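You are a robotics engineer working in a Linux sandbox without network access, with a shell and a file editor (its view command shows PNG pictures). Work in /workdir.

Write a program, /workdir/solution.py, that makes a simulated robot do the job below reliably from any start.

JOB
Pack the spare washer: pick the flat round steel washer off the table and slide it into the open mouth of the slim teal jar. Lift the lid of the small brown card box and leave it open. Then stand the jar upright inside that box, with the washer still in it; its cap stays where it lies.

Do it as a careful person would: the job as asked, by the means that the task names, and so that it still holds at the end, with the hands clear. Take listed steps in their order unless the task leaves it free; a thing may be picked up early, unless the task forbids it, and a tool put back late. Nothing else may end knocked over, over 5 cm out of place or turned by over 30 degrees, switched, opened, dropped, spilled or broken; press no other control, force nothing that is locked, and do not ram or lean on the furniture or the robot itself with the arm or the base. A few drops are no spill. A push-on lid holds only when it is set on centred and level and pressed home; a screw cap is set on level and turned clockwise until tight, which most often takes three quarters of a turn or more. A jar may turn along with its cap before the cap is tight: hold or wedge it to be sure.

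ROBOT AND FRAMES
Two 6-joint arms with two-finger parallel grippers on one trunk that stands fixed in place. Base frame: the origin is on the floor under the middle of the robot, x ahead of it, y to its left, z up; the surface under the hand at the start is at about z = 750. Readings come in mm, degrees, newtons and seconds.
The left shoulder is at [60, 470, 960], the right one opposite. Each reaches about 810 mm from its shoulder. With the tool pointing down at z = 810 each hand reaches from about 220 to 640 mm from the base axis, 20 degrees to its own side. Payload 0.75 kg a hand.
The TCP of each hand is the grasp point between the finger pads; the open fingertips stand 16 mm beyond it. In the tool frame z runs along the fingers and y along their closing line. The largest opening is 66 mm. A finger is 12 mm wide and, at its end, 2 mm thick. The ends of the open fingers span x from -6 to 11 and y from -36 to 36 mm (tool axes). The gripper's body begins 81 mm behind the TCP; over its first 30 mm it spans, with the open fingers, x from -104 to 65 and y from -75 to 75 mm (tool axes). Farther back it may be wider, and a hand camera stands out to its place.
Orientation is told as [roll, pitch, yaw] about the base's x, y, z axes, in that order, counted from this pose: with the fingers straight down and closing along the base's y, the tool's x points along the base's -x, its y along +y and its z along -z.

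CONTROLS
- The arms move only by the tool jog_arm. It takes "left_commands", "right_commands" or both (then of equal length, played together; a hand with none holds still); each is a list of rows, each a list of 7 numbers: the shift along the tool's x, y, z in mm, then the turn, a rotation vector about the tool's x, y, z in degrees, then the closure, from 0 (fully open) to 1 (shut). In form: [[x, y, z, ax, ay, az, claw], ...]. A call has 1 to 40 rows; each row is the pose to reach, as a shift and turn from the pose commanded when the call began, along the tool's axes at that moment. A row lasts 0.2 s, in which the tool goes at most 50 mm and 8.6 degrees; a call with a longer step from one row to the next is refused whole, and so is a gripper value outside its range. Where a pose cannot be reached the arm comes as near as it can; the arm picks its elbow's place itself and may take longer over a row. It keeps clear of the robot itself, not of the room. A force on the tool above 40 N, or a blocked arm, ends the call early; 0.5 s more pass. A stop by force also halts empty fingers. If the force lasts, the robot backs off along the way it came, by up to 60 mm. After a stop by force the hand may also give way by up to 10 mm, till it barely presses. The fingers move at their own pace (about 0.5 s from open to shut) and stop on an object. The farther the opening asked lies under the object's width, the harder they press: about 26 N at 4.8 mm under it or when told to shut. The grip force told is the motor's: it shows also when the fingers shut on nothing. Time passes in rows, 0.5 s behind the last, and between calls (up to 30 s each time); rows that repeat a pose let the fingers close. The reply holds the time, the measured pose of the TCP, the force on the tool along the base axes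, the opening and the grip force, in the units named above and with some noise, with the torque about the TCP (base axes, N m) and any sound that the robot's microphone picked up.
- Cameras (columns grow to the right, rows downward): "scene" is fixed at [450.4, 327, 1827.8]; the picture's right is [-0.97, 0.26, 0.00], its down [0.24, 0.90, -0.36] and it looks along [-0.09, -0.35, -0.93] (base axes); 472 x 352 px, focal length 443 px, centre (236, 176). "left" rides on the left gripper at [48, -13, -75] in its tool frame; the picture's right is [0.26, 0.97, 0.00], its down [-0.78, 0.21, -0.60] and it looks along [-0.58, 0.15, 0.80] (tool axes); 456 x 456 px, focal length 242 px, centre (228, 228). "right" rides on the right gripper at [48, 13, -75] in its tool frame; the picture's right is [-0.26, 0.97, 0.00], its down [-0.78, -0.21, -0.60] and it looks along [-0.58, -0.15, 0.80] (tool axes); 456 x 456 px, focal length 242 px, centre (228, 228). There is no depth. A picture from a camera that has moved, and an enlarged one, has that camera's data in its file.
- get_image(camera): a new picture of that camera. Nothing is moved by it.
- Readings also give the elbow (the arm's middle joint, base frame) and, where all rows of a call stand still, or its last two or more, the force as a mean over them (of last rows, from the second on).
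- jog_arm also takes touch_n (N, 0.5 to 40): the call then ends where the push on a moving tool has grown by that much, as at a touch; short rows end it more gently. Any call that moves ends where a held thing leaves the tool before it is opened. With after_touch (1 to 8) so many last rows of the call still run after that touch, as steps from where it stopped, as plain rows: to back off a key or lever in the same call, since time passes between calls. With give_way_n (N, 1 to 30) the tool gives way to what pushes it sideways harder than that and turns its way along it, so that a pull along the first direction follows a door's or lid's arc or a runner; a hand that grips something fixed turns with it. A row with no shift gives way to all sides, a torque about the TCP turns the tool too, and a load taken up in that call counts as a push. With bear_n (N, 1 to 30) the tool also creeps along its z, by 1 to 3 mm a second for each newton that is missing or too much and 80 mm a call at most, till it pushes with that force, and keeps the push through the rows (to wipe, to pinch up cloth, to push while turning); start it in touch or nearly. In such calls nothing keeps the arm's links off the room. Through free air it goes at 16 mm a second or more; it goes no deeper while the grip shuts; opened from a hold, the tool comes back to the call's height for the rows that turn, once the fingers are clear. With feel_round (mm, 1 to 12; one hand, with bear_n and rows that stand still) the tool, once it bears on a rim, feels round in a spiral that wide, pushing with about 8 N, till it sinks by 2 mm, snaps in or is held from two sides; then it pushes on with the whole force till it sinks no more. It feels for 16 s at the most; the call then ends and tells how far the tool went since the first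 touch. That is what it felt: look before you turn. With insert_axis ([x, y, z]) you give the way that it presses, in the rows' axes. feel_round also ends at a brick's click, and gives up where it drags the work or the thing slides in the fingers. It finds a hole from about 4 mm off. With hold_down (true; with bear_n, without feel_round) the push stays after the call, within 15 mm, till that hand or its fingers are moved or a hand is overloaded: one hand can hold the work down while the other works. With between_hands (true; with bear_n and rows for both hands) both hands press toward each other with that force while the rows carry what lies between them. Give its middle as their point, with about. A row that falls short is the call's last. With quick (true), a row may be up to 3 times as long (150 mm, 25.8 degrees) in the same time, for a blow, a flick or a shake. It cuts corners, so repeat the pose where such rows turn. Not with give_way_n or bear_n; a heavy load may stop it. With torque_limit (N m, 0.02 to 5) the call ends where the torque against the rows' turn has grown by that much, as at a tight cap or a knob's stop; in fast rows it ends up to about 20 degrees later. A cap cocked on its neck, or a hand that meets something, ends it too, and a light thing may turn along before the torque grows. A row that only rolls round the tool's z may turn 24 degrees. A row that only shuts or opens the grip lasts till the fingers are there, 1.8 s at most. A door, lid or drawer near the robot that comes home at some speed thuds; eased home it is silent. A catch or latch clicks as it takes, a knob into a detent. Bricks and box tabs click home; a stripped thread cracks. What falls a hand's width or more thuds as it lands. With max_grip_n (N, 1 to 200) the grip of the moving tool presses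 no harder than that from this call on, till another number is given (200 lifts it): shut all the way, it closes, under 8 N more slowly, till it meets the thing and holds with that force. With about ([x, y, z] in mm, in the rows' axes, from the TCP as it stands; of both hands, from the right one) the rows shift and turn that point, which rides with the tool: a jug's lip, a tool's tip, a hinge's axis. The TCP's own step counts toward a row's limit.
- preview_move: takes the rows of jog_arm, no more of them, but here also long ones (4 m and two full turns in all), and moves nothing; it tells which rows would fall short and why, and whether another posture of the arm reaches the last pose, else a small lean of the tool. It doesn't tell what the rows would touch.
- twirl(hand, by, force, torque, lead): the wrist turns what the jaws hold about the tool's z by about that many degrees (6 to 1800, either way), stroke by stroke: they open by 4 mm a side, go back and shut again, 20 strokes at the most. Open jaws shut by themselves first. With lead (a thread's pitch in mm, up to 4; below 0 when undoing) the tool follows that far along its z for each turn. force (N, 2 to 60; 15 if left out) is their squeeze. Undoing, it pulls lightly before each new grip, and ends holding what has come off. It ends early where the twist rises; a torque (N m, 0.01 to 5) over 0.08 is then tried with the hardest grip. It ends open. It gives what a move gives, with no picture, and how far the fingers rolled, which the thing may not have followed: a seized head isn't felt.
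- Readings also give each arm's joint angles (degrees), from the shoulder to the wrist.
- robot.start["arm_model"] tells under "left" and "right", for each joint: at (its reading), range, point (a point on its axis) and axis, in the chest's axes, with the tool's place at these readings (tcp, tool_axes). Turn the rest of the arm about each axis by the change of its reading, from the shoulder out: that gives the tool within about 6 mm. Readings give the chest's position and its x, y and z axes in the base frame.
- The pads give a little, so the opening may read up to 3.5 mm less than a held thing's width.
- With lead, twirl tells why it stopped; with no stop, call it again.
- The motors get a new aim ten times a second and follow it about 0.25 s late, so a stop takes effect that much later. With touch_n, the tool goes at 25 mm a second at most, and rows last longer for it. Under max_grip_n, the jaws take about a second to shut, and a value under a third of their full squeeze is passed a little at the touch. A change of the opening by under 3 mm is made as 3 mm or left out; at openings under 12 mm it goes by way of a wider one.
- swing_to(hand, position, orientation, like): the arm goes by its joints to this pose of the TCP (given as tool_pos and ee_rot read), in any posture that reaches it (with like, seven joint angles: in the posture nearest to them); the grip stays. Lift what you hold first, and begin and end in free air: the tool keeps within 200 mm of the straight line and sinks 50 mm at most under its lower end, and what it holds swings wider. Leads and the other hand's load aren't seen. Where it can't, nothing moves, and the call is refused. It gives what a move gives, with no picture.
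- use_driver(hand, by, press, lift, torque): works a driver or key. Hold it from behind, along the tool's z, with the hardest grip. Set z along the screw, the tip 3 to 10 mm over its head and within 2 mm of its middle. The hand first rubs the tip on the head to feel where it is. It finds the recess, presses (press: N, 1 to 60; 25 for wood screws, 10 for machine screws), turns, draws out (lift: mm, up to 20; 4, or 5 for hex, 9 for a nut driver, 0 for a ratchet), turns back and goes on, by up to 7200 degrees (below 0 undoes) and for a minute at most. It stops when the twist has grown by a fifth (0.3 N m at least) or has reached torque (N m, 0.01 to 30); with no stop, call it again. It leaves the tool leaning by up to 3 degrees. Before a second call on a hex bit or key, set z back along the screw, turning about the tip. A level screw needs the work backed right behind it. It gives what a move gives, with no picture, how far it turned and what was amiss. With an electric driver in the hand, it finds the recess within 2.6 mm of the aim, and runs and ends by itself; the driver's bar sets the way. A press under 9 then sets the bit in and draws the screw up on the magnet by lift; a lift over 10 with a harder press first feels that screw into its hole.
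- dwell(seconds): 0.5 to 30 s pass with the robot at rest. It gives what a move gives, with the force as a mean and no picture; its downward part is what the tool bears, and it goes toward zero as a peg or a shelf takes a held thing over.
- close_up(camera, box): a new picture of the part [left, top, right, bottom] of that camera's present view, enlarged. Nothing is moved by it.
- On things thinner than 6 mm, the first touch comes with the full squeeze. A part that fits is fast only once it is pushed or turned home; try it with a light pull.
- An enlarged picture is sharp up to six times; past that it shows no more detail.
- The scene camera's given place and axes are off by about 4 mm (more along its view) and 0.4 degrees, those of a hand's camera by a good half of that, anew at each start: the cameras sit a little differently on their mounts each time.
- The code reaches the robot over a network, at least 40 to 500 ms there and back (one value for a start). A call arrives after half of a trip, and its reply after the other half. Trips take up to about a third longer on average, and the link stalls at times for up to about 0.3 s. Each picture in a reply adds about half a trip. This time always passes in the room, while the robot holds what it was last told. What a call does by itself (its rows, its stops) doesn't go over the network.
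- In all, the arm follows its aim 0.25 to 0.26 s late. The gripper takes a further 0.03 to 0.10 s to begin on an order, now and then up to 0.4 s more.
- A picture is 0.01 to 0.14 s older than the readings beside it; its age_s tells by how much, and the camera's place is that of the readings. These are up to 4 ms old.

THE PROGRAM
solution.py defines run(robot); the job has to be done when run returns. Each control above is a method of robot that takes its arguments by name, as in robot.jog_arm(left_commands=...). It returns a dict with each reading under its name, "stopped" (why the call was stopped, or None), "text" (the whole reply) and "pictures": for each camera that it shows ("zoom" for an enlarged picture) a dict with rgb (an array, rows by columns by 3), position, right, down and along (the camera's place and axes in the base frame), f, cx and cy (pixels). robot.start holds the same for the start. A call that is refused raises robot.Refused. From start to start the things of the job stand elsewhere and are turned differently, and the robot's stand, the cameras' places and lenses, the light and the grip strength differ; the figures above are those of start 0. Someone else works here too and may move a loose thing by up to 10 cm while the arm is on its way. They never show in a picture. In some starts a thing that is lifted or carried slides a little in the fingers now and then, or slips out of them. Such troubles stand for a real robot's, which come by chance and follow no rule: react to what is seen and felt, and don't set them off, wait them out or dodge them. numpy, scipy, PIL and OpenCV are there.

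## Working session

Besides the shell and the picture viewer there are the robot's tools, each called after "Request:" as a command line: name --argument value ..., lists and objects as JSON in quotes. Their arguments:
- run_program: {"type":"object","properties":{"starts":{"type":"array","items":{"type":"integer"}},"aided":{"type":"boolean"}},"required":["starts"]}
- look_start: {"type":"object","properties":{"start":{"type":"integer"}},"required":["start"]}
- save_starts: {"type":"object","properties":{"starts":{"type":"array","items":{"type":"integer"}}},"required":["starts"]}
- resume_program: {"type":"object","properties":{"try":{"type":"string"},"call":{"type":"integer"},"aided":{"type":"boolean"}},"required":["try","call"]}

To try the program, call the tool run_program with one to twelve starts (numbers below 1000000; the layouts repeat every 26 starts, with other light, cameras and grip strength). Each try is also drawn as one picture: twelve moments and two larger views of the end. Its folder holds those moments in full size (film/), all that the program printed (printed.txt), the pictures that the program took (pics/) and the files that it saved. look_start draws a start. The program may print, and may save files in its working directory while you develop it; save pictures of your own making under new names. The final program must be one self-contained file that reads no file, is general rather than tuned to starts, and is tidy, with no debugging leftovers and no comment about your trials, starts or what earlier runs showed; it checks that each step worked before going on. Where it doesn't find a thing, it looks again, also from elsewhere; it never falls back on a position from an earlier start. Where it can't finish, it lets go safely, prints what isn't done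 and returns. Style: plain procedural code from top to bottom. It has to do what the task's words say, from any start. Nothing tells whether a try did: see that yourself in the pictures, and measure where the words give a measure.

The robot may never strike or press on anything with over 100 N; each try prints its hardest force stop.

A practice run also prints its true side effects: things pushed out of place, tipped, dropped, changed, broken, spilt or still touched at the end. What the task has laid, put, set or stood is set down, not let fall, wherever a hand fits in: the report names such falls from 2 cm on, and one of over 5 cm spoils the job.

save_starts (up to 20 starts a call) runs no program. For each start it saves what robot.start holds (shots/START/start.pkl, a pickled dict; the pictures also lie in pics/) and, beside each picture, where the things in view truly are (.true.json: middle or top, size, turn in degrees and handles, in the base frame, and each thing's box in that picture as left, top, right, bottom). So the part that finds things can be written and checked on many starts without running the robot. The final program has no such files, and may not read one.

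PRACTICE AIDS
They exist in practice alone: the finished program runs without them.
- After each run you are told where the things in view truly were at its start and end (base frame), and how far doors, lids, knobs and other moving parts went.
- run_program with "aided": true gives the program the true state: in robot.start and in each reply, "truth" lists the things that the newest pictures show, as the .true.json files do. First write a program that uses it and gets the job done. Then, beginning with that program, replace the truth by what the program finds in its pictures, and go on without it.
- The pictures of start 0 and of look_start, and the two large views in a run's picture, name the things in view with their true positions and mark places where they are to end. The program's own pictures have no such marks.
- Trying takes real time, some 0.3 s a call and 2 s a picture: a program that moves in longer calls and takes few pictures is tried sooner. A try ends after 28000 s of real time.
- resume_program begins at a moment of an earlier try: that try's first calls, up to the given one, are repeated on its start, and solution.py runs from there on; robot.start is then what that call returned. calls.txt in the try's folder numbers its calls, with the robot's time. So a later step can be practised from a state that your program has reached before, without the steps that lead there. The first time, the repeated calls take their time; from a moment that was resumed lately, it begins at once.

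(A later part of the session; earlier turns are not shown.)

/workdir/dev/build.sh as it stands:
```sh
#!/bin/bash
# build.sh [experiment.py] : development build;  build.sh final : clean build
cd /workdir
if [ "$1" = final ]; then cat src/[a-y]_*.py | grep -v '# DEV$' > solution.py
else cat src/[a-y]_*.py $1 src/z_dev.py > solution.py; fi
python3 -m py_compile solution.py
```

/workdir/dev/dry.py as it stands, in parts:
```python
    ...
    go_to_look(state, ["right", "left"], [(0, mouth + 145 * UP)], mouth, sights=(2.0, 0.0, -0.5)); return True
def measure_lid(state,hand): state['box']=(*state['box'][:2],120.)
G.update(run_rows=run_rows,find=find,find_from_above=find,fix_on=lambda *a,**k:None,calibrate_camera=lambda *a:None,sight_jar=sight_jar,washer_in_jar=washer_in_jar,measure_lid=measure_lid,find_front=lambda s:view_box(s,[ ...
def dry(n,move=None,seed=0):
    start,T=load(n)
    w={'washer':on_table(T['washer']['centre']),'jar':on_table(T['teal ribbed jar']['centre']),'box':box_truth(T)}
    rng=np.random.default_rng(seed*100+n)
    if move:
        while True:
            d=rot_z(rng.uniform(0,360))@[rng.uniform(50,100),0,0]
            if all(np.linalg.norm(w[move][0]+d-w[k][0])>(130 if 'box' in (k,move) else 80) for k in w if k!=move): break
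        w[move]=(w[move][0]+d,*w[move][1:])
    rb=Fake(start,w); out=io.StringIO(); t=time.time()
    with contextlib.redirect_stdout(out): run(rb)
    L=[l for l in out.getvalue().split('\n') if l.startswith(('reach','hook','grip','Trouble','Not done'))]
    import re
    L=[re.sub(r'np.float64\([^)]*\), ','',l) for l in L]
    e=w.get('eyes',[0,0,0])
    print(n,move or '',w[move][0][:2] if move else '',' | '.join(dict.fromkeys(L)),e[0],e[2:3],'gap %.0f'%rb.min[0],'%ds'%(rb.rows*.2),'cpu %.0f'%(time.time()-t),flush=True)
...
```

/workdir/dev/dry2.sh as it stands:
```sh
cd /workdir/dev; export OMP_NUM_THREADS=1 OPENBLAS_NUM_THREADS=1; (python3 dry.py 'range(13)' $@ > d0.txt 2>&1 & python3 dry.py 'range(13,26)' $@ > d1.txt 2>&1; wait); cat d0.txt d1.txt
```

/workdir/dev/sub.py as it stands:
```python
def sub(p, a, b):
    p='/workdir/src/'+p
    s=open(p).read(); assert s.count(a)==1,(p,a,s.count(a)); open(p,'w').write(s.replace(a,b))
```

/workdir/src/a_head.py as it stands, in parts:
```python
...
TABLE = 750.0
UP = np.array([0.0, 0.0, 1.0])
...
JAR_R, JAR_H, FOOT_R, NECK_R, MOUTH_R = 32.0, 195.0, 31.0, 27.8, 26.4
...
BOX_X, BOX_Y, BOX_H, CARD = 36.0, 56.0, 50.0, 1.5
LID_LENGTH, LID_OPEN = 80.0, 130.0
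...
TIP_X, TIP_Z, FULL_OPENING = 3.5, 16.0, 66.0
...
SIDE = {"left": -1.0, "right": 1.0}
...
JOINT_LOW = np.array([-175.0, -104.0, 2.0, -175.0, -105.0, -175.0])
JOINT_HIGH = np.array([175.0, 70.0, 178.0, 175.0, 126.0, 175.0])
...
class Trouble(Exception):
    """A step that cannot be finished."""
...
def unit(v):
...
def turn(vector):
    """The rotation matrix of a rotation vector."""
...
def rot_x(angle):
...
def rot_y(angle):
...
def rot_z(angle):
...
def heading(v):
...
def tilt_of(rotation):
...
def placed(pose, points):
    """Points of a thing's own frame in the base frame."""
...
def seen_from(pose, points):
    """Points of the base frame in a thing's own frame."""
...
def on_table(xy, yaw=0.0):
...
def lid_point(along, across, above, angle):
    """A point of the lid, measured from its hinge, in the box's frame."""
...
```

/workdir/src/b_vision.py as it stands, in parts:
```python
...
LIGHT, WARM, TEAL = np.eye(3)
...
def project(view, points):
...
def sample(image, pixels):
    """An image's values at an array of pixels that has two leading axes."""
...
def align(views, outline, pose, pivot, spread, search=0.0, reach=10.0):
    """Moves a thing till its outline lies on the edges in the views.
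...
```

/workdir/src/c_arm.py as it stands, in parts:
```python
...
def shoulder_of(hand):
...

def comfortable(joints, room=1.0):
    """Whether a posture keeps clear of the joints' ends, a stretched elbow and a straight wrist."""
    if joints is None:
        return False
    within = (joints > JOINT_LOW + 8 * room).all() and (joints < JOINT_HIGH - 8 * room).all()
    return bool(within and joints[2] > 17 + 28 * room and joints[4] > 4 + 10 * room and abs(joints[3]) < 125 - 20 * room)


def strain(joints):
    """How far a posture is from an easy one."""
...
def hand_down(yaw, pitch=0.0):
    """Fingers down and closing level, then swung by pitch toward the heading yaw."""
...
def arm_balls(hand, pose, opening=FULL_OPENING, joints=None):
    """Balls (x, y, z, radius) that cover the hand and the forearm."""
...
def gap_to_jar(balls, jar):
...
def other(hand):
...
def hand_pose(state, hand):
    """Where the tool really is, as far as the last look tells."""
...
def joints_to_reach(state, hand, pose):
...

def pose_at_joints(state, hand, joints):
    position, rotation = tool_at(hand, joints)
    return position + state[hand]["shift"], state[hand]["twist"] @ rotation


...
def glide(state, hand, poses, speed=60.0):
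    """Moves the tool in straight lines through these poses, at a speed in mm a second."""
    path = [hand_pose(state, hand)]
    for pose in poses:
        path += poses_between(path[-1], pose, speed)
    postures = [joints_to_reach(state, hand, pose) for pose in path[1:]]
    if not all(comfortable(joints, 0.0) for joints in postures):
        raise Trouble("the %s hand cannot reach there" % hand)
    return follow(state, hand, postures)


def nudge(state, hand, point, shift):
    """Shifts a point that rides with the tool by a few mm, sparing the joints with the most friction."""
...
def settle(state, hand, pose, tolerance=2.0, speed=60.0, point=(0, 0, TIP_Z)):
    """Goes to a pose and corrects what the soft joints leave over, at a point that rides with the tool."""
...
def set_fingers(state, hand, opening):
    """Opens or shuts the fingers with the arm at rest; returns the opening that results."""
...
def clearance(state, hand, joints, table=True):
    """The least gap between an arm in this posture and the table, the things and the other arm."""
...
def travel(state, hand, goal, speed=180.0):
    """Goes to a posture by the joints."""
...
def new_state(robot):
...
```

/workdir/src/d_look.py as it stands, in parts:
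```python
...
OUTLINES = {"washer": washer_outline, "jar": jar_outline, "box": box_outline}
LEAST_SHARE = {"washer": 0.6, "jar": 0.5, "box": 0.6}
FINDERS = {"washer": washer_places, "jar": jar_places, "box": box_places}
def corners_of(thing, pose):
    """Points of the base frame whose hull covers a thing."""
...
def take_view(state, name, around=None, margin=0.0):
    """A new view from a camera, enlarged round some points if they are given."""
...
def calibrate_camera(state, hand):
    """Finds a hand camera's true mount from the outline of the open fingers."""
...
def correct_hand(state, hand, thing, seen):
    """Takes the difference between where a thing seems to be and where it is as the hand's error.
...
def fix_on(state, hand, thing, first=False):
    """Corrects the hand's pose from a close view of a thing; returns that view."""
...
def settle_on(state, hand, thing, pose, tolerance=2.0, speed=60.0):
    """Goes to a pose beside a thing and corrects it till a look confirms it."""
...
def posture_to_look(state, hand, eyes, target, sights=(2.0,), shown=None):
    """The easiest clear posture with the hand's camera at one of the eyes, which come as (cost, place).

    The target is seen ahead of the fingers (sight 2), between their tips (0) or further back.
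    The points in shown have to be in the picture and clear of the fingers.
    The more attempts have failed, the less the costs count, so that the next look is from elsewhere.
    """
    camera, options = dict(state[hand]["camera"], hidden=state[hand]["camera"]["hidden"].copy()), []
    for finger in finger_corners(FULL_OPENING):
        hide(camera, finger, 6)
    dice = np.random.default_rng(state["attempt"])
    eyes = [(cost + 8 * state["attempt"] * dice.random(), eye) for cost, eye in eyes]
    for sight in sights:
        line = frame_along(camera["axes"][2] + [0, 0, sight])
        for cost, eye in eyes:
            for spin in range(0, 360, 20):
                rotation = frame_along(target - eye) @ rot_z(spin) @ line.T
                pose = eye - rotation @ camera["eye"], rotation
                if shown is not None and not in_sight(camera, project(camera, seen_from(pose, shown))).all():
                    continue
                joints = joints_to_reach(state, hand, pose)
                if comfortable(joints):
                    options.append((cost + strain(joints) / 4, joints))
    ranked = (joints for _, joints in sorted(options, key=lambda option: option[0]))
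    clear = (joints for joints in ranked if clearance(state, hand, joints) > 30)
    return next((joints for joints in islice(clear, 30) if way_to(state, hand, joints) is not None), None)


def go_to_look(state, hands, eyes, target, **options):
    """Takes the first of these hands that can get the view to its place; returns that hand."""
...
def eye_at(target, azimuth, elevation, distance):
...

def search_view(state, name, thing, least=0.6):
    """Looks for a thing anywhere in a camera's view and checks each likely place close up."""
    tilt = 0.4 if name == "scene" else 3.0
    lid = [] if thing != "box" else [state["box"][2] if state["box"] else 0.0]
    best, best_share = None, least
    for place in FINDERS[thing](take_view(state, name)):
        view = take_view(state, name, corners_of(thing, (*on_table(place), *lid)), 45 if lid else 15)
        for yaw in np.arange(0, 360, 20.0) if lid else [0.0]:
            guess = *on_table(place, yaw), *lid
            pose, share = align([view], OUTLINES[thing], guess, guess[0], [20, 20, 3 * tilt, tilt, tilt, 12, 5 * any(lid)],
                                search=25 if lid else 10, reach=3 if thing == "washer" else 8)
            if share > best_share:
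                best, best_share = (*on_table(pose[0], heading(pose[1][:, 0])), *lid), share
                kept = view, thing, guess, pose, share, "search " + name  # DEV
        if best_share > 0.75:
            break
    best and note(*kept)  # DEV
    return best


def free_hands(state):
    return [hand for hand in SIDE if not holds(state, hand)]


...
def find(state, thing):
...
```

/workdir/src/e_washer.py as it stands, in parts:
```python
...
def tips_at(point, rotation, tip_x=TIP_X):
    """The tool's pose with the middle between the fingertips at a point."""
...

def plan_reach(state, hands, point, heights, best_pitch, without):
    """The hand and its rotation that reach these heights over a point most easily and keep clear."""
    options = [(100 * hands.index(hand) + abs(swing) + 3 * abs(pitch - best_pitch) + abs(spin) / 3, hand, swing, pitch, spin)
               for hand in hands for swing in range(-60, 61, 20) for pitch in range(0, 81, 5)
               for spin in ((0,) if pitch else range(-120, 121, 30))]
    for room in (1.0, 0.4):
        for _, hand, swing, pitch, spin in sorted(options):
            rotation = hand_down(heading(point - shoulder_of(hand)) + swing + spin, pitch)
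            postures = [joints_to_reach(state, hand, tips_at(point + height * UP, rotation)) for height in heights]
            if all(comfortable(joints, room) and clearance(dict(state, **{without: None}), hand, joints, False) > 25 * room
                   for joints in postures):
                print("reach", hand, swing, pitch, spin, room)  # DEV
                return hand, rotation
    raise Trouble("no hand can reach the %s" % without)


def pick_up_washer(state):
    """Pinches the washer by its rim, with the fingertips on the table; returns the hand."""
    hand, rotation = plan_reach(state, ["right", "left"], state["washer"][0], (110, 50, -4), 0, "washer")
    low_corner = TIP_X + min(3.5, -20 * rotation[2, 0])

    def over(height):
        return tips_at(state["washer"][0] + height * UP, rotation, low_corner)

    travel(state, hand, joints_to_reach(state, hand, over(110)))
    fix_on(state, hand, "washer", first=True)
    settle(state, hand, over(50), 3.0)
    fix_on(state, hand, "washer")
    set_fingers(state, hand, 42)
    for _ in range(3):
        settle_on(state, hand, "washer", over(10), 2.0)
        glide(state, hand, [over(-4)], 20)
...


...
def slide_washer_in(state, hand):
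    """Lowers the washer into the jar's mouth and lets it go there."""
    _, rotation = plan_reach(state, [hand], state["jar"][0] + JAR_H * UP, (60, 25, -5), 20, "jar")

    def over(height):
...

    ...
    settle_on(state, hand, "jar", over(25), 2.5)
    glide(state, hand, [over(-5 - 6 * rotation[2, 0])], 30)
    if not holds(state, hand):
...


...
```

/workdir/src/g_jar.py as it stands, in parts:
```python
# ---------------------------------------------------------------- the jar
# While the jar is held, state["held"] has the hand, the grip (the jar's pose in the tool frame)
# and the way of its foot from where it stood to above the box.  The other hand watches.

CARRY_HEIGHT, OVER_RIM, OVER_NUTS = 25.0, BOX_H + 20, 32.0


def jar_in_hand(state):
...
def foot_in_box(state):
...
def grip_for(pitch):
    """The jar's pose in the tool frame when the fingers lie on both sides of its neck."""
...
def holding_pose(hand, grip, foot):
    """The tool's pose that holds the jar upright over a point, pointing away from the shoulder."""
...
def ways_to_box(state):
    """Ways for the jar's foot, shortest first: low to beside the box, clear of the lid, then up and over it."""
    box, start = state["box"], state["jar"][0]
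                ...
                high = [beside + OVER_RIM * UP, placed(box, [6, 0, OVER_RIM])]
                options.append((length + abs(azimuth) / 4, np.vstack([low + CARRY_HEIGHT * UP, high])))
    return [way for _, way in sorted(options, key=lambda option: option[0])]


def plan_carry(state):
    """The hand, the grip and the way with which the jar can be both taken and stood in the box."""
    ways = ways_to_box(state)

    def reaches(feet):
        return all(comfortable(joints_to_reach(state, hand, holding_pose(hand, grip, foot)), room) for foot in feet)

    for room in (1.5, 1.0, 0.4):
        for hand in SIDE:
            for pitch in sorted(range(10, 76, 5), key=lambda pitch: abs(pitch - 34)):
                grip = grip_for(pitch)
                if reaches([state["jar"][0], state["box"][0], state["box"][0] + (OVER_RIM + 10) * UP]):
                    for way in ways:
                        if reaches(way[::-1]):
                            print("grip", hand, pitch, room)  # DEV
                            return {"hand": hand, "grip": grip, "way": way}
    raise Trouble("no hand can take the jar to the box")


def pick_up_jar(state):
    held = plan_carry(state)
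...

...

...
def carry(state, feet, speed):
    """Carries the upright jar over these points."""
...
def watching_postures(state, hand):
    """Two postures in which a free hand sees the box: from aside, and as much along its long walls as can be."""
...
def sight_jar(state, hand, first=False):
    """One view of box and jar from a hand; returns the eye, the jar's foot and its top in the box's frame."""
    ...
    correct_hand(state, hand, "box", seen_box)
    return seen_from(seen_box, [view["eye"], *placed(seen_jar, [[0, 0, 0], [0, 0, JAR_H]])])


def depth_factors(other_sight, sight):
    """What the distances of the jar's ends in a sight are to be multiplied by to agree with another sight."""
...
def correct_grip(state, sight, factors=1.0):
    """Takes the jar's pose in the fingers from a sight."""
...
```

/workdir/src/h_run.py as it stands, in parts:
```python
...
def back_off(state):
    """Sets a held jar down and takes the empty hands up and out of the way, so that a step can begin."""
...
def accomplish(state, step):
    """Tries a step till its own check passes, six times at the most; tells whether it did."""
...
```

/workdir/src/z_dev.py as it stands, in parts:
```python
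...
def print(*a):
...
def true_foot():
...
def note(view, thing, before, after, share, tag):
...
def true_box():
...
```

View /tmp/m.png

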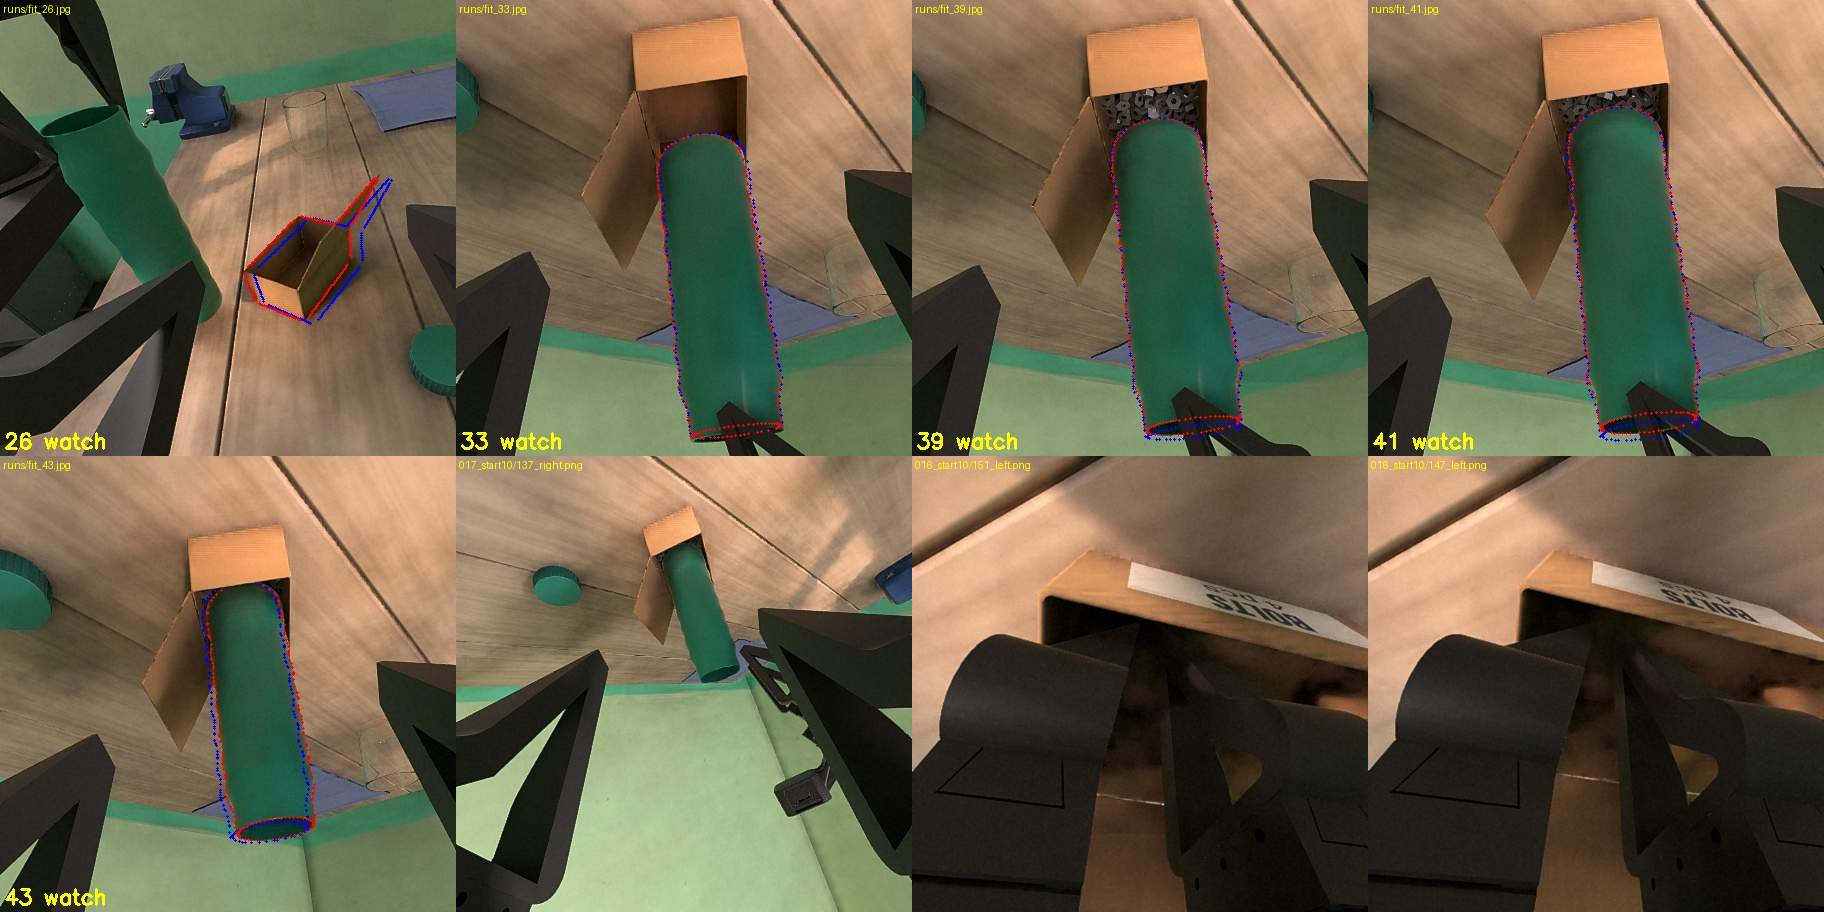

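```bash
cd /workdir && cp -r src src_bak2 && cd dev && python3 - <<'E'
from sub import sub
sub('c_arm.py','''def comfortable(joints, room=1.0):
    """Whether a posture keeps clear of the joints' ends, a stretched elbow and a straight wrist."""
    if joints is None:
        return False
    within = (joints > JOINT_LOW + 8 * room).all() and (joints < JOINT_HIGH - 8 * room).all()
    return bool(within and joints[2] > 17 + 28 * room and joints[4] > 4 + 10 * room and abs(joints[3]) < 125 - 20 * room)
''','''def room_in(postures):
    """How well postures keep clear of the joints' ends, a stretched elbow and a straight wrist: 0 barely, 1.5 amply."""
    if any(joints is None for joints in postures):
        return -1.0
    joints = np.array(postures)
    _, _, elbow, forearm, wrist, _ = joints.T
    ends = np.minimum(joints - JOINT_LOW, JOINT_HIGH - joints).min(1)
    return np.min([ends / 8, (elbow - 17) / 28, (wrist - 4) / 10, (125 - abs(forearm)) / 20])


def cheapest(options, *rooms):
    """The best of options that come as (cost, ...), where want of room by any of the measures in rooms costs too."""
    best, least = None, np.inf
    for cost, *option in sorted(options, key=lambda option: option[0]):
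        if cost >= least:
            break
        room = 1.5
        for measure in rooms:
            room = min(room, measure(*option))
            if room < 0.3 or cost + 100 * (1.5 - room) ** 2 >= least:
                break
        else:
            best, least = option, cost + 100 * (1.5 - room) ** 2
            kept = room  # DEV
    best and print("chosen", [o for o in best if np.ndim(o) == 0], round(kept, 2))  # DEV
    return best
''')
sub('c_arm.py','''    if not all(comfortable(joints, 0.0) for joints in postures):''','''    if room_in(postures) < 0:''')
sub('c_arm.py','''def pose_at_joints(''','''def postures_for(state, hand, poses):
    return [joints_to_reach(state, hand, pose) for pose in poses]


def pose_at_joints(''')
sub('c_arm.py','''    postures = [joints_to_reach(state, hand, pose) for pose in path[1:]]
''','''    postures = postures_for(state, hand, path[1:])
''')
sub('d_look.py','''                if comfortable(joints):
                    options.append((cost + strain(joints) / 4, joints))''','''                if room_in([joints]) > 1:
                    options.append((cost + strain(joints) / 4, joints))''')
sub('e_washer.py',open('/workdir/src/e_washer.py').read().split('def plan_reach')[1].split('def pick_up_washer')[0],'''(state, hands, thing, heights, best_pitch):
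    """The hand and its rotation that reach these heights over a thing's foot most easily and keep clear."""
    point, others = state[thing][0], dict(state, **{thing: None})
    options = [(100 * hands.index(hand) + abs(swing) + 3 * abs(pitch - best_pitch) + abs(spin) / 3, hand,
                swing, pitch, spin,  # DEV
                hand_down(heading(point - shoulder_of(hand)) + swing + spin, pitch))
               for hand in hands for swing in range(-60, 61, 20) for pitch in range(0, 86, 5)
               for spin in ((0,) if pitch else range(-120, 121, 30))]

    def postures(hand, rotation):
        return postures_for(state, hand, [tips_at(point + height * UP, rotation) for height in heights])

    plan = cheapest(options, lambda hand, *way: room_in(postures(hand, way[-1])),
                    lambda hand, *way: min(clearance(others, hand, joints, False) for joints in postures(hand, way[-1])) / 25)
    if plan is None:
        raise Trouble("no hand can reach the %s" % thing)
    return plan[0], plan[-1]


''')
sub('e_washer.py','''["right", "left"], state["washer"][0], (110, 50, -4), 0, "washer")''','''["right", "left"], "washer", (110, 50, -4), 0)''')
sub('e_washer.py','''[hand], state["jar"][0] + JAR_H * UP, (60, 25, -5), 20, "jar")''','''[hand], "jar", JAR_H + np.array([60, 25, -5]), 20)''')
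E
sed -n 1,40p ../src/e_washer.py
```

```text
# ---------------------------------------------------------------- the washer

def tips_at(point, rotation, tip_x=TIP_X):
    """The tool's pose with the middle between the fingertips at a point."""
    return point - rotation @ [tip_x, 0, TIP_Z], rotation


def plan_reach(state, hands, thing, heights, best_pitch):
    """The hand and its rotation that reach these heights over a thing's foot most easily and keep clear."""
    point, others = state[thing][0], dict(state, **{thing: None})
    options = [(100 * hands.index(hand) + abs(swing) + 3 * abs(pitch - best_pitch) + abs(spin) / 3, hand,
                swing, pitch, spin,  # DEV
                hand_down(heading(point - shoulder_of(hand)) + swing + spin, pitch))
               for hand in hands for swing in range(-60, 61, 20) for pitch in range(0, 86, 5)
               for spin in ((0,) if pitch else range(-120, 121, 30))]

    def postures(hand, rotation):
        return postures_for(state, hand, [tips_at(point + height * UP, rotation) for height in heights])

    plan = cheapest(options, lambda hand, *way: room_in(postures(hand, way[-1])),
                    lambda hand, *way: min(clearance(others, hand, joints, False) for joints in postures(hand, way[-1])) / 25)
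    if plan is None:
        raise Trouble("no hand can reach the %s" % thing)
    return plan[0], plan[-1]


def pick_up_washer(state):
    """Pinches the washer by its rim, with the fingertips on the table; returns the hand."""
    hand, rotation = plan_reach(state, ["right", "left"], "washer", (110, 50, -4), 0)
    low_corner = TIP_X + min(3.5, -20 * rotation[2, 0])

    def over(height):
        return tips_at(state["washer"][0] + height * UP, rotation, low_corner)

    travel(state, hand, joints_to_reach(state, hand, over(110)))
    fix_on(state, hand, "washer", first=True)
    settle(state, hand, over(50), 3.0)
    fix_on(state, hand, "washer")
```

```bash
cd /workdir/dev && python3 - <<'E'
from sub import sub
sub('e_washer.py','''def plan_reach(state, hands, thing, heights, best_pitch):
    """The hand and its rotation that reach these heights over a thing's foot most easily and keep clear."""''','''def plan_reach(state, hands, thing, heights, pitches):
    """The hand and its rotation that reach these heights over a thing's foot most steeply and keep clear."""''')
sub('e_washer.py','''3 * abs(pitch - best_pitch)''','''3 * pitch''')
sub('e_washer.py','''for pitch in range(0, 86, 5)''','''for pitch in pitches''')
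sub('e_washer.py','''(110, 50, -4), 0)''','''(110, 50, -4), range(0, 51, 5))''')
sub('e_washer.py','''np.array([60, 25, -5]), 20)''','''np.array([60, 25, -5]), range(20, 86, 5))''')
sub('e_washer.py','''[over(-5 - 6 * rotation[2, 0])], 30)''','''[over(np.interp(tilt_of(-rotation), [35, 85], [-4, 10]))], 30)''')
sub('e_washer.py','''with the fingertips on the table; returns the hand."""''','''with the fingertips on the table."""''')
E
cat > ../src/f_lid.py <<'E'


# ---------------------------------------------------------------- the lid

LID_AJAR, LID_ENOUGH, LID_GOAL = 15.0, 110.0, 124.0


def view_box(state, hands):
    """Takes a camera to where it sees a long wall of the box from aslant; returns its hand."""
    box = state["box"]
    middle = box[0] + BOX_H * UP
    eyes = [(abs(abs(aside) - 25) / 3 + abs(distance - 300) / 20, eye_at(middle, heading(box[1][:, 0]) + wall + aside, 40, distance))
            for wall in (0, 180) for aside in range(-60, 61, 12) for distance in (240, 300, 380)]
    clear = [(cost, eye) for cost, eye in eyes
             if gap_to_jar(np.column_stack([np.linspace(eye, middle, 12), np.linspace(10, 60, 12)]), state["jar"]) > 0]
    return go_to_look(state, hands, clear, middle, shown=np.vstack([corners_of("box", (*box[:2], angle)) for angle in (0, 110)]))


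def turned_round(box):
    """The shut box the other way round under the same lid."""
    return placed(box, [LID_LENGTH - 2 * BOX_X, 0, 0]), rot_z(180) @ box[1], 0.0


def shows_label(view, box):
    """Whether the long wall of the shut box that faces a view bears the white label, as its front does."""
    facing = np.sign(seen_from(box, view["eye"])[0])
    wall = [[[facing * BOX_X, y, z] for y in range(-20, 21, 4)] for z in range(10, 27, 4)]
    lid = [[[x, y, BOX_H] for y in range(-40, 41, 10)] for x in range(-20, 21, 10)]
    wall, lid = (np.median(sample(view["maps"], project(view, placed(box, part))) @ WARM) for part in (wall, lid))
    print("label", wall, lid)  # DEV
    return wall < lid - 0.2


def inspect_box(state, hands):
    """Measures the lid's angle in a hand's view, and settles which way the box faces if it is shut."""
    hand = view_box(state, hands)
    box, tcp = state["box"], hand_pose(state, hand)[0]
    view = take_view(state, hand, np.vstack([corners_of("box", (*box[:2], angle)) for angle in (0, 70, LID_OPEN)]), 45)

    def fit(guess):
        return align([view], box_outline, guess, tcp, [20, 20, 20, 3, 3, 5, 10 * (guess[2] > 0)], search=45, reach=9)

    seen, share = max((fit((*box[:2], angle)) for angle in range(0, int(LID_OPEN), 15)), key=lambda fitted: fitted[1])
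    note(view, "box", box, seen, share, "inspect")  # DEV
    if seen[2] < 5:
        seen = *seen[:2], 0.0
        if shows_label(view, seen) != (seen_from(seen, view["eye"])[0] > 0):
            state["box"] = turned_round(box)
            seen, share = fit(state["box"])
            note(view, "box", state["box"], seen, share, "turned")  # DEV
    if share < LEAST_SHARE["box"]:
        raise Trouble("the box is not where it was seen")
    correct_hand(state, hand, "box", seen)


def hook_rotation(azimuth, lean, tilt, side):
    """The hand leaning back toward an azimuth and tilted aside, with the finger on this side as the lower one."""
    y, _, z = (rot_z(azimuth) @ rot_y(lean) @ rot_x(tilt) * [side, 1, -1]).T
    return np.stack([np.cross(y, z), y, z], 1)


def hook_path(box, hand, azimuth, lean, more_lean, tilt, side):
    """Poses in which one open finger hooks under the lid's overhang and swings the lid up.

    The point of the finger that meets the lid follows the lid's arc, so the box is not dragged.
    The azimuth counts from the box's front; from aside the finger takes the lid's corner and only sets it ajar.
    The poses are: two to look from, the entry, those along the arc, and one clear of the lid.
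    """
    rotation, across = hook_rotation(azimuth, lean, tilt, side), np.sign(azimuth) * (BOX_Y - 12)
    face = np.array([[TIP_X + x + widening * back, side * (FULL_OPENING / 2 + 0.085 * back), TIP_Z - back]
                     for back in np.arange(40.0 if azimuth else 14.0) for x, widening in ((-5.1, -0.34), (5.2, 0.2))])
    tip = face[np.argmin(face @ rotation[2])]
    face = (face - tip) @ rotation.T + [0, across, 0]
    face = face[abs(face[:, 1]) < BOX_Y + 1]
    inset = BOX_X + 1.5 - face[:, 0].min()
    under = face[face[:, 0] + inset < LID_LENGTH - BOX_X]
    contact = under[np.argmax(under[:, 2])]
    to_tip, radius = [0, across, 0] - contact, BOX_X + inset + contact[0] if azimuth else LID_LENGTH
    tip_meets_lid = 85 - lean
    arc = [(lid_point(radius, contact[1], 0, angle) + rot_y(-max(0, angle - tip_meets_lid)) @ to_tip,
            hook_rotation(azimuth, lean + more_lean * (angle / LID_OPEN) ** 2, tilt, side))
           for angle in np.linspace(max(box[2] - 10, -4.0), *((34.0, 5) if azimuth else (LID_GOAL, 14)))]
    inward = unit(seen_from(box, shoulder_of(hand)) * [1, 1, 0])
    before = [(arc[0][0] + [12, 0, 0] + offset, arc[0][1]) for offset in (100 * UP + 35 * inward, 35 * UP, 0)]
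    after = [(arc[-1][0] + offset, arc[-1][1]) for offset in ([20, 0, 0], [20, 0, 0] - 35 * arc[-1][1][:, 2])]
    return [(placed(box, point - rotation @ tip), box[1] @ rotation) for point, rotation in before + arc + after]


def plan_hook(state):
    """The hand and the way to hook the lid that come most from its front and keep clear."""
    box, ways = state["box"], []
    least_lean = 24 if box[2] < LID_AJAR else max(0, 36 - int(box[2]))
    for lean, more_lean, side in product(range(least_lean, 61, 6), (0, 24), (-1, 1)):
        ways += [(abs(tilt) / 2 + 1.5 * abs(lean - 42) + more_lean / 2, 0, lean, more_lean, tilt, side)
                 for tilt in range(-50, 51, 10)]
        ways += [(100 + abs(azimuth) / 2 + abs(lean - 54), azimuth, lean, 0, 0, side)
                 for azimuth in (-105, -90, -75, -60, 60, 75, 90, 105) if box[2] < LID_AJAR and lean >= 30 and not more_lean]
    options = [(cost + 30 * (hand == "right") + 8 * state["attempt"] * np.sin(k * state["attempt"]), hand, *way)
               for hand in SIDE for k, (cost, *way) in enumerate(ways) if np.linalg.norm(box[0] - shoulder_of(hand)) < 880]

    def postures(hand, *way):
        return postures_for(state, hand, hook_path(box, hand, *way))

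    def room_to_move(*option):
        path = postures(*option)
        room = room_in(path)
        return min(room, (200 - abs(path[2][5])) / 70) if room > 0 and abs(np.diff(path, axis=0)).max() < 60 else -1

    plan = cheapest(options, room_to_move,
                    lambda hand, *way: min(clearance(dict(state, box=None), hand, joints) for joints in postures(hand, *way)) / 15)
    if plan is None:
        raise Trouble("no hand can reach under the lid")
    return plan


def swing_lid_up(state):
    hand, *way = plan_hook(state)
    travel(state, hand, joints_to_reach(state, hand, hook_path(state["box"], hand, *way)[0]))
    fix_on(state, hand, "box", first=True)
    settle(state, hand, hook_path(state["box"], hand, *way)[1], 3.0)
    fix_on(state, hand, "box")
    settle_on(state, hand, "box", hook_path(state["box"], hand, *way)[2], 2.0, 40)
    path = hook_path(state["box"], hand, *way)
    settle(state, hand, path[3], 1.8, 20)
    glide(state, hand, path[4:], 35)
    state["box"] = *state["box"][:2], 34.0 if way[0] else LID_GOAL
    return hand


def open_lid(state):
    """Swings the lid up, in several goes if need be.  After failed attempts a lid just past upright will do."""
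    hands = ["left", "right"]
    find(state, "jar")
    for swings_left in (2, 1, 0):
        find(state, "box")
        inspect_box(state, hands)
        print("lid", state["box"][2], true_box())  # DEV
        if state["box"][2] >= LID_ENOUGH - 3 * state["attempt"]:
            return
        if swings_left:
            hand = swing_lid_up(state)
            hands = [hand, other(hand)]
            back_off(state)
    raise Trouble("the lid stands at only %.0f degrees" % state["box"][2])
E
python3 - <<'E'
from sub import sub
s=open('/workdir/src/d_look.py').read()
old='def search_view'+s.split('def search_view')[1].split('def free_hands')[0]
sub('d_look.py',old,'''def likely_poses(state, thing, place):
    """Poses in which a thing may stand at a place, each with how unlikely it is after what was last seen."""
    if thing != "box":
        return [(on_table(place), 0.0)]
    if state["box"] is None:
        return [((*on_table(place, yaw), 0.0), 0.0) for yaw in range(0, 360, 20)]
    yaw, lid = heading(state["box"][1][:, 0]), state["box"][2]
    return [((*on_table(place, yaw + turned), angle), abs(turned) / 600 + 0.1 * (angle != lid))
            for turned in sorted(range(-160, 181, 20), key=abs) for angle in dict.fromkeys((lid, 0.0, 60.0, 120.0))]


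def search_view(state, name, thing, least=0.6):
    """Looks for a thing anywhere in a camera's view and checks each likely place close up."""
    tilt, is_box = 0.4 if name == "scene" else 3.0, thing == "box"
    best, best_score = None, least
    for place in FINDERS[thing](take_view(state, name)):
        guesses = likely_poses(state, thing, place)
        view = take_view(state, name, corners_of(thing, guesses[0][0]), 50 if is_box else 15)
        for guess, doubt in guesses:
            if 1 - doubt <= best_score:
                continue
            pose, share = align([view], OUTLINES[thing], guess, guess[0], [20, 20, 3 * tilt, tilt, tilt, 12, 8 * any(guess[2:])],
                                search=30 if is_box else 10, reach=3 if thing == "washer" else 8)
            if share - doubt > best_score:
                best, best_score = (*on_table(pose[0], heading(pose[1][:, 0])), *guess[2:]), share - doubt
                kept = view, thing, guess, pose, share, "search " + name  # DEV
        if best_score > 0.75:
            break
    best and note(*kept)  # DEV
    return best


''')
s=open('/workdir/src/g_jar.py').read()
old='def plan_carry'+s.split('def plan_carry')[1].split('def pick_up_jar')[0]
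sub('g_jar.py',old,'''def plan_carry(state):
    """The hand, the grip and the way with which the jar can be both taken and stood in the box."""
    ends = [state["jar"][0], state["box"][0] + 15 * UP, state["box"][0] + (OVER_RIM + 10) * UP]

    def room_along(hand, pitch, feet):
        return room_in(postures_for(state, hand, [holding_pose(hand, grip_for(pitch), foot) for foot in feet]))

    holds_ = [(2 * abs(pitch - 34), hand, pitch) for hand in SIDE for pitch in range(10, 76, 5)]
    options = [(cost + way_cost, hand, pitch, way) for cost, hand, pitch in holds_ if room_along(hand, pitch, ends) > 0.3
               for way_cost, way in ways_to_box(state)]
    plan = cheapest(options, lambda hand, pitch, way: room_along(hand, pitch, [*ends, *way[::2], way[-2]]))
    if plan is None:
        raise Trouble("no hand can take the jar to the box")
    return {"hand": plan[0], "grip": grip_for(plan[1]), "way": plan[2], "doubt": np.diag([60.0, 60.0, 0.0]) ** 2}


''')
sub('g_jar.py','''    """Ways for the jar's foot, shortest first: low to beside the box, clear of the lid, then up and over it."""''','''    """Ways for the jar's foot with their costs: low to beside the box, clear of the lid, then up and over it."""''')
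sub('g_jar.py','''options.append((length + abs(azimuth) / 4,''','''options.append((length / 4 + abs(azimuth) / 16,''')
sub('g_jar.py','''    return [way for _, way in sorted(options, key=lambda option: option[0])]''','''    return options''')
sub('g_jar.py','''    holds_ = [(2 * abs(pitch - 34), hand, pitch) for hand in SIDE for pitch in range(10, 76, 5)]
    options = [(cost + way_cost, hand, pitch, way) for cost, hand, pitch in holds_ if room_along(hand, pitch, ends) > 0.3
               for way_cost, way in ways_to_box(state)]
''','''    ways = ways_to_box(state)
    options = [(2 * abs(pitch - 34) + cost, hand, pitch, way) for hand in SIDE for pitch in range(10, 76, 5)
               if room_along(hand, pitch, ends) > 0.3 for cost, way in ways]
''')
s=open('/workdir/src/g_jar.py').read()
old='def depth_factors'+s.split('def depth_factors')[1]
sub('g_jar.py',old,'''def correct_grip(state, sight):
    """Corrects the jar's pose in the fingers by a sight, which counts far more across its line than along it.

    The height is left to the arm's readings.
    """
    held, ends = state["held"], seen_from(state["box"], placed(jar_in_hand(state), JAR_ENDS))
    line = unit((sight[1] - sight[0]) * [1, 1, 0])
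    doubt = held["doubt"] + np.diag([1.0, 1.0, 0.0])
    gain = doubt @ np.linalg.inv(doubt + 400 * np.outer(line, line) + 0.4 * np.eye(3))
    foot, top = placed(state["box"], ends + (sight[1:] - ends) @ gain.T)
    pose = hand_pose(state, held["hand"])
    state["jar"] = foot, turn(np.degrees(np.cross(UP, unit(top - foot))))
    held["grip"], held["doubt"] = (seen_from(pose, foot), pose[1].T @ state["jar"][1]), doubt - gain @ doubt
    print("   foot", foot_in_box(state), "seen", sight[1], "tilt", (state["box"][1].T @ state["jar"][1][:, 2])[:2] * 57.3, "eye", sight[0], true_foot())  # DEV


def carry_beside_box(state):
    """Carries the jar to beside the box; returns the postures from which the other hand is to watch it."""
    hand, grip, way = (state["held"][key] for key in ("hand", "grip", "way"))
    carry(state, way[:-2], 60)
    for foot in (*way[-2:], state["box"][0]):
        pose = holding_pose(hand, grip, foot)
        state[hand]["reserved"] += [arm_balls(hand, pose, joints=joints_to_reach(state, hand, pose)),
                                    [[*(foot + z * UP), JAR_R] for z in range(20, int(JAR_H), 30)]]
    return watching_postures(state, other(hand))


def enter_box(state, aside, along):
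    """Lowers the jar's foot between the box's long walls; where it lands on the rim, tries again a little off."""
    hand, watcher = state["held"]["hand"], other(state["held"]["hand"])

    def look_from(posture):
        travel(state, watcher, posture, 150)
        correct_grip(state, sight_jar(state, watcher, first=True))

    def go_to(x, z, speed=20):
        carry(state, [placed(state["box"], [x, np.clip(foot_in_box(state)[1], -4, 4), z])], speed)
        sight = sight_jar(state, watcher)
        correct_grip(state, sight)
        return max(foot_in_box(state)[2], sight[1][2] - 8)

    look_from(aside)
    carry(state, state["held"]["way"][-2:], 50)
    for x in (0, 0, 2.5, -2.5, 5, -5):
        go_to(3, BOX_H + 16)
        look_from(along)
        for z in (BOX_H + 10, BOX_H + 5):
            go_to(x, z)
        for _ in range(4):
            miss = x - foot_in_box(state)[0]
            if abs(miss) < 1.0:
                break
            nudge(state, hand, state["held"]["grip"][0], 0.8 * miss * state["box"][1][:, 0])
            print("   nudge", miss, x - foot_in_box(state)[0])  # DEV
        if go_to(x, BOX_H - 9) < BOX_H - 4:
            return
        go_to(foot_in_box(state)[0], OVER_RIM)
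        look_from(aside)
    raise Trouble("the jar does not go into the box")


def lower_till_borne(state):
    """Lowers the jar in small steps till two in a row fall short."""
    place, short = jar_in_hand(state)[0][:2], 0
    for _ in range(20):
        height = jar_in_hand(state)[0][2]
        carry(state, [np.append(place, height - 4)], 15)
        print("   down", height - jar_in_hand(state)[0][2], foot_in_box(state), true_foot())  # DEV
        short = short + 1 if jar_in_hand(state)[0][2] > height - 2.4 else 0
        if short >= 2 + (height > TABLE + OVER_NUTS):
            return


def set_jar_down(state):
    """Stands the jar where it is if its foot is in the box, else back where it came from, and lets go."""
    hand, way = state["held"]["hand"], state["held"]["way"]
    foot, within = jar_in_hand(state)[0], foot_in_box(state)
    if abs(within[0]) > BOX_X or abs(within[1]) > BOX_Y or within[2] > BOX_H - 4:
        nearest = np.argmin(np.linalg.norm(way - foot, axis=1))
        carry(state, [np.append(foot[:2], way[nearest][2]), *way[nearest::-1]], 50)
    lower_till_borne(state)
    state["held"] = None
    set_fingers(state, hand, FULL_OPENING)
    position, rotation = hand_pose(state, hand)
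    glide(state, hand, [(position - back * rotation[:, 2] + up * UP, rotation) for back, up in ((20, 20), (75, 30))], 40)


def check_jar_in_box(state, hand, first):
    _, foot, top = sight_jar(state, hand, first)
    print("end", foot, top, state["box"][2], true_foot())  # DEV
    if abs(foot[0]) > 15 or abs(foot[1]) > BOX_Y - 15 or foot[2] > BOX_H - 7 or unit(top - foot)[2] < 0.985:
        raise Trouble("the jar does not stand in the box")


def stand_jar_in_box(state):
    find(state, "jar")
    if np.linalg.norm(state["jar"][0] - state["box"][0]) < BOX_Y - 10:
        watcher = min(SIDE, key=lambda hand: np.linalg.norm(state["box"][0] - shoulder_of(hand)))
        travel(state, watcher, watching_postures(state, watcher)[state["attempt"] % 2])
        check_jar_in_box(state, watcher, first=True)
        return
    find(state, "box")
    if state["box"][2] < 90:
        open_lid(state)
    pick_up_jar(state)
    watcher = other(state["held"]["hand"])
    enter_box(state, *carry_beside_box(state))
    set_jar_down(state)
    check_jar_in_box(state, watcher, first=False)
''')
sub('g_jar.py','''CARRY_HEIGHT, OVER_RIM, OVER_NUTS = 25.0, BOX_H + 20, 32.0
''','''CARRY_HEIGHT, OVER_RIM, OVER_NUTS = 25.0, BOX_H + 20, 32.0
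JAR_ENDS = [[0, 0, 0], [0, 0, JAR_H]]
''')
sub('g_jar.py','''*placed(seen_jar, [[0, 0, 0], [0, 0, JAR_H]])])''','''*placed(seen_jar, JAR_ENDS)])''')
sub('g_jar.py','''# While the jar is held, state["held"] has the hand, the grip (the jar's pose in the tool frame)
# and the way of its foot from where it stood to above the box.  The other hand watches.''','''# While the jar is held, state["held"] has the hand, the grip (the jar's pose in the tool frame), the doubt
# about that (a covariance) and the way of its foot from where it stood to above the box.  The other hand watches.''')
s=open('dry.py').read()
s=s.replace('''def measure_lid(state,hand): state['box']=(*state['box'][:2],120.)''','''def inspect_box(state,hands): view_box(state,hands)''')
s=s.replace("measure_lid=measure_lid,find_front=lambda s:view_box(s,['left','right'])","inspect_box=inspect_box,true_box=lambda:''")
s=s.replace("('reach','hook','grip','Trouble','Not done')","('chosen','Trouble','Not done')").replace("L=[re.sub(r'np.float64\\([^)]*\\), ','',l) for l in L]","L=[l.replace('chosen ','').replace(\"'\",'').replace(',','') for l in L]")
open('dry.py','w').write(s)
E
time bash dry2.sh
```

```text
0   [right 0 0 0] 1.5 | [right 0 55 0] 1.36 | [left 0 48 24 0 -1] 1.08 | [left 40] 0.72 (30, 485) [(80, 485)] gap 62 119s cpu 2
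1   [right 0 10 0] 1.19 | [right 0 40 0] 1.12 | [left 0 42 24 0 -1] 1.32 | [left 35] 1.38 (20, 466) [(60, 387)] gap 78 127s cpu 2
2   [right 0 0 0] 1.37 | [right 0 50 0] 1.26 | [left 0 36 0 20 -1] 1.44 | [left 35] 1.5 (-30, 387) [(-80, 574)] gap 88 107s cpu 2
3   [right 0 0 0] 1.5 | [right 0 55 0] 1.24 | [left 0 42 0 0 -1] 1.5 | [left 35] 1.5 (10, 466) [(50, 387)] gap 73 110s cpu 1
4   [right 0 0 -60] 1.45 | [right 0 20 0] 1.5 | [left 0 24 0 40 1] 0.91 | [left 35] 1.5 (-30, 406) [(-80, 485)] gap 93 109s cpu 3
5   [right 0 0 0] 1.5 | [right 0 40 0] 1.35 | [left 0 36 0 20 -1] 1.5 | [left 35] 1.5 (-30, 406) [(-80, 574)] gap 95 111s cpu 2
6   [right 0 0 0] 1.5 | [right 0 35 0] 1.39 | [left 0 42 0 0 1] 1.5 | [left 35] 1.5 (150, 387) [(100, 485)] gap 152 100s cpu 2
7   [right 0 0 0] 1.5 | [right 0 50 0] 1.28 | [left 0 42 0 -10 1] 1.32 | [left 35] 1.5 (160, 406) [(110, 485)] gap 125 98s cpu 1
8   [right 0 0 0] 1.5 | [right 0 20 0] 1.5 | [left 0 24 0 -50 -1] 1.03 | [left 40] 1.21 (-140, 406) [(-90, 485)] gap 54 114s cpu 3
9   [right 0 0 0] 1.5 | [right 0 55 0] 1.08 | [left 0 30 0 0 1] 1.5 | [left 35] 1.5 (160, 466) [(110, 466)] gap 204 107s cpu 1
10   [right 0 0 0] 1.5 | [right 0 25 0] 1.17 | [left 0 42 0 10 1] 1.5 | [left 35] 1.5 (140, 387) [(90, 406)] gap 92 118s cpu 2
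11   [right 0 0 0] 1.5 | [right 0 60 0] 1.02 | [left 0 42 0 -30 1] 1.28 | [left 35] 1.5 (-160, 387) [(-110, 387)] gap 107 107s cpu 1
12   [right 0 0 0] 1.5 | [right 0 20 0] 1.5 | [left 0 42 0 -40 1] 1.37 | [left 40] 1.18 (-170, 387) [(140, 485)] gap 138 122s cpu 1
13   [right 0 0 0] 1.5 | [right 0 55 0] 0.98 | [left 0 42 24 0 1] 1.5 | [left 35] 1.5 (140, 406) [(90, 485)] gap 112 107s cpu 2
14   [right 40 35 0] 1.42 | [right 0 20 0] 1.5 | [left 105 48 0 0 1] 0.99 | [left 0 8 0 0 -1] 1.32 | [left 35] 1.5 (-130, 387) [(-80, 485)] gap 87 127s cpu 4
15   [right 0 0 0] 1.5 | [right 0 20 0] 1.36 | [left 0 42 0 0 -1] 1.5 | [left 35] 1.5 (-10, 485) [(60, 406)] gap 52 127s cpu 2
16   [right 0 0 0] 1.5 | [right 0 20 0] 1.5 | [left 0 42 0 0 -1] 1.5 | [left 35] 1.5 (0, 466) [(50, 387)] gap 105 112s cpu 2
17   [right 0 0 0] 1.5 | [right 0 30 0] 1.3 | [left 0 42 24 -10 1] 1.17 | [left 45] 1.36 (140, 574) [(100, 387)] gap 141 112s cpu 2
18   [right 0 0 0] 1.5 | [right 0 35 0] 1.45 | [left 0 42 24 0 1] 1.5 | [left 45] 1.06 (140, 485) [(90, 485)] gap 155 114s cpu 2
19   [right 0 0 0] 1.5 | [right 0 20 0] 1.5 | [left 0 24 0 30 -1] 1.17 | [right 35] 1.5 (-30, 485) [(-80, 338)] gap 76 109s cpu 3
20   [right 0 15 0] 1.34 | [right 0 45 0] 1.29 | [left 0 42 24 10 1] 1.44 | [left 40] 1.31 (140, 338) [(90, 406)] gap 93 120s cpu 2
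21   [right 0 0 0] 1.5 | [right 0 20 0] 1.5 | [left 0 42 0 -10 1] 1.5 | [left 35] 1.5 (150, 338) [(100, 485)] gap 52 106s cpu 2
22   [right 0 0 0] 1.5 | [right 0 20 0] 1.5 | [left 0 24 0 20 -1] 1.5 | [left 35] 1.5 (50, 485) [(90, 338)] gap 93 112s cpu 3
23   [right 0 0 0] 1.5 | [right 0 30 0] 1.44 | [left 0 42 0 30 -1] 1.5 | [left 35] 1.5 (0, 485) [(60, 406)] gap 65 120s cpu 2
24   [right 0 0 0] 1.15 | [right 0 30 0] 1.29 | [left 0 48 0 10 1] 1.36 | [left 35] 1.5 (120, 406) [(80, 485)] gap 109 121s cpu 2
25   [right 0 0 0] 1.5 | [right 0 45 0] 1.37 | [left 0 42 0 0 -1] 1.5 | [left 35] 1.5 (30, 485) [(80, 485)] gap 77 101s cpu 2
real	0m27.534s
user	0m50.180s
sys	0m0.198s
```

```bash
cd /workdir && cat > dev/x8.py <<'E'
def run(robot):
    state = new_state(robot)
    for hand in SIDE: calibrate_camera(state, hand)
    b0 = true_box()[0]
    _swing = swing_lid_up
    def swing(state):
        try: return _swing(state)
        finally:
            robot.get_image(camera='scene'); b = true_box()[0]
            print('! swung', b[2], 'box moved', seen_from(b0, b[0])[:2], round(heading((b0[1].T @ b[1])[:, 0])))
    globals()['swing_lid_up'] = swing
    ok = accomplish(state, open_lid)
    print('! end', ok, state['box'][2], true_box()[0][2])
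E
dev/build.sh dev/x8.py
```

```text
(no output)
```

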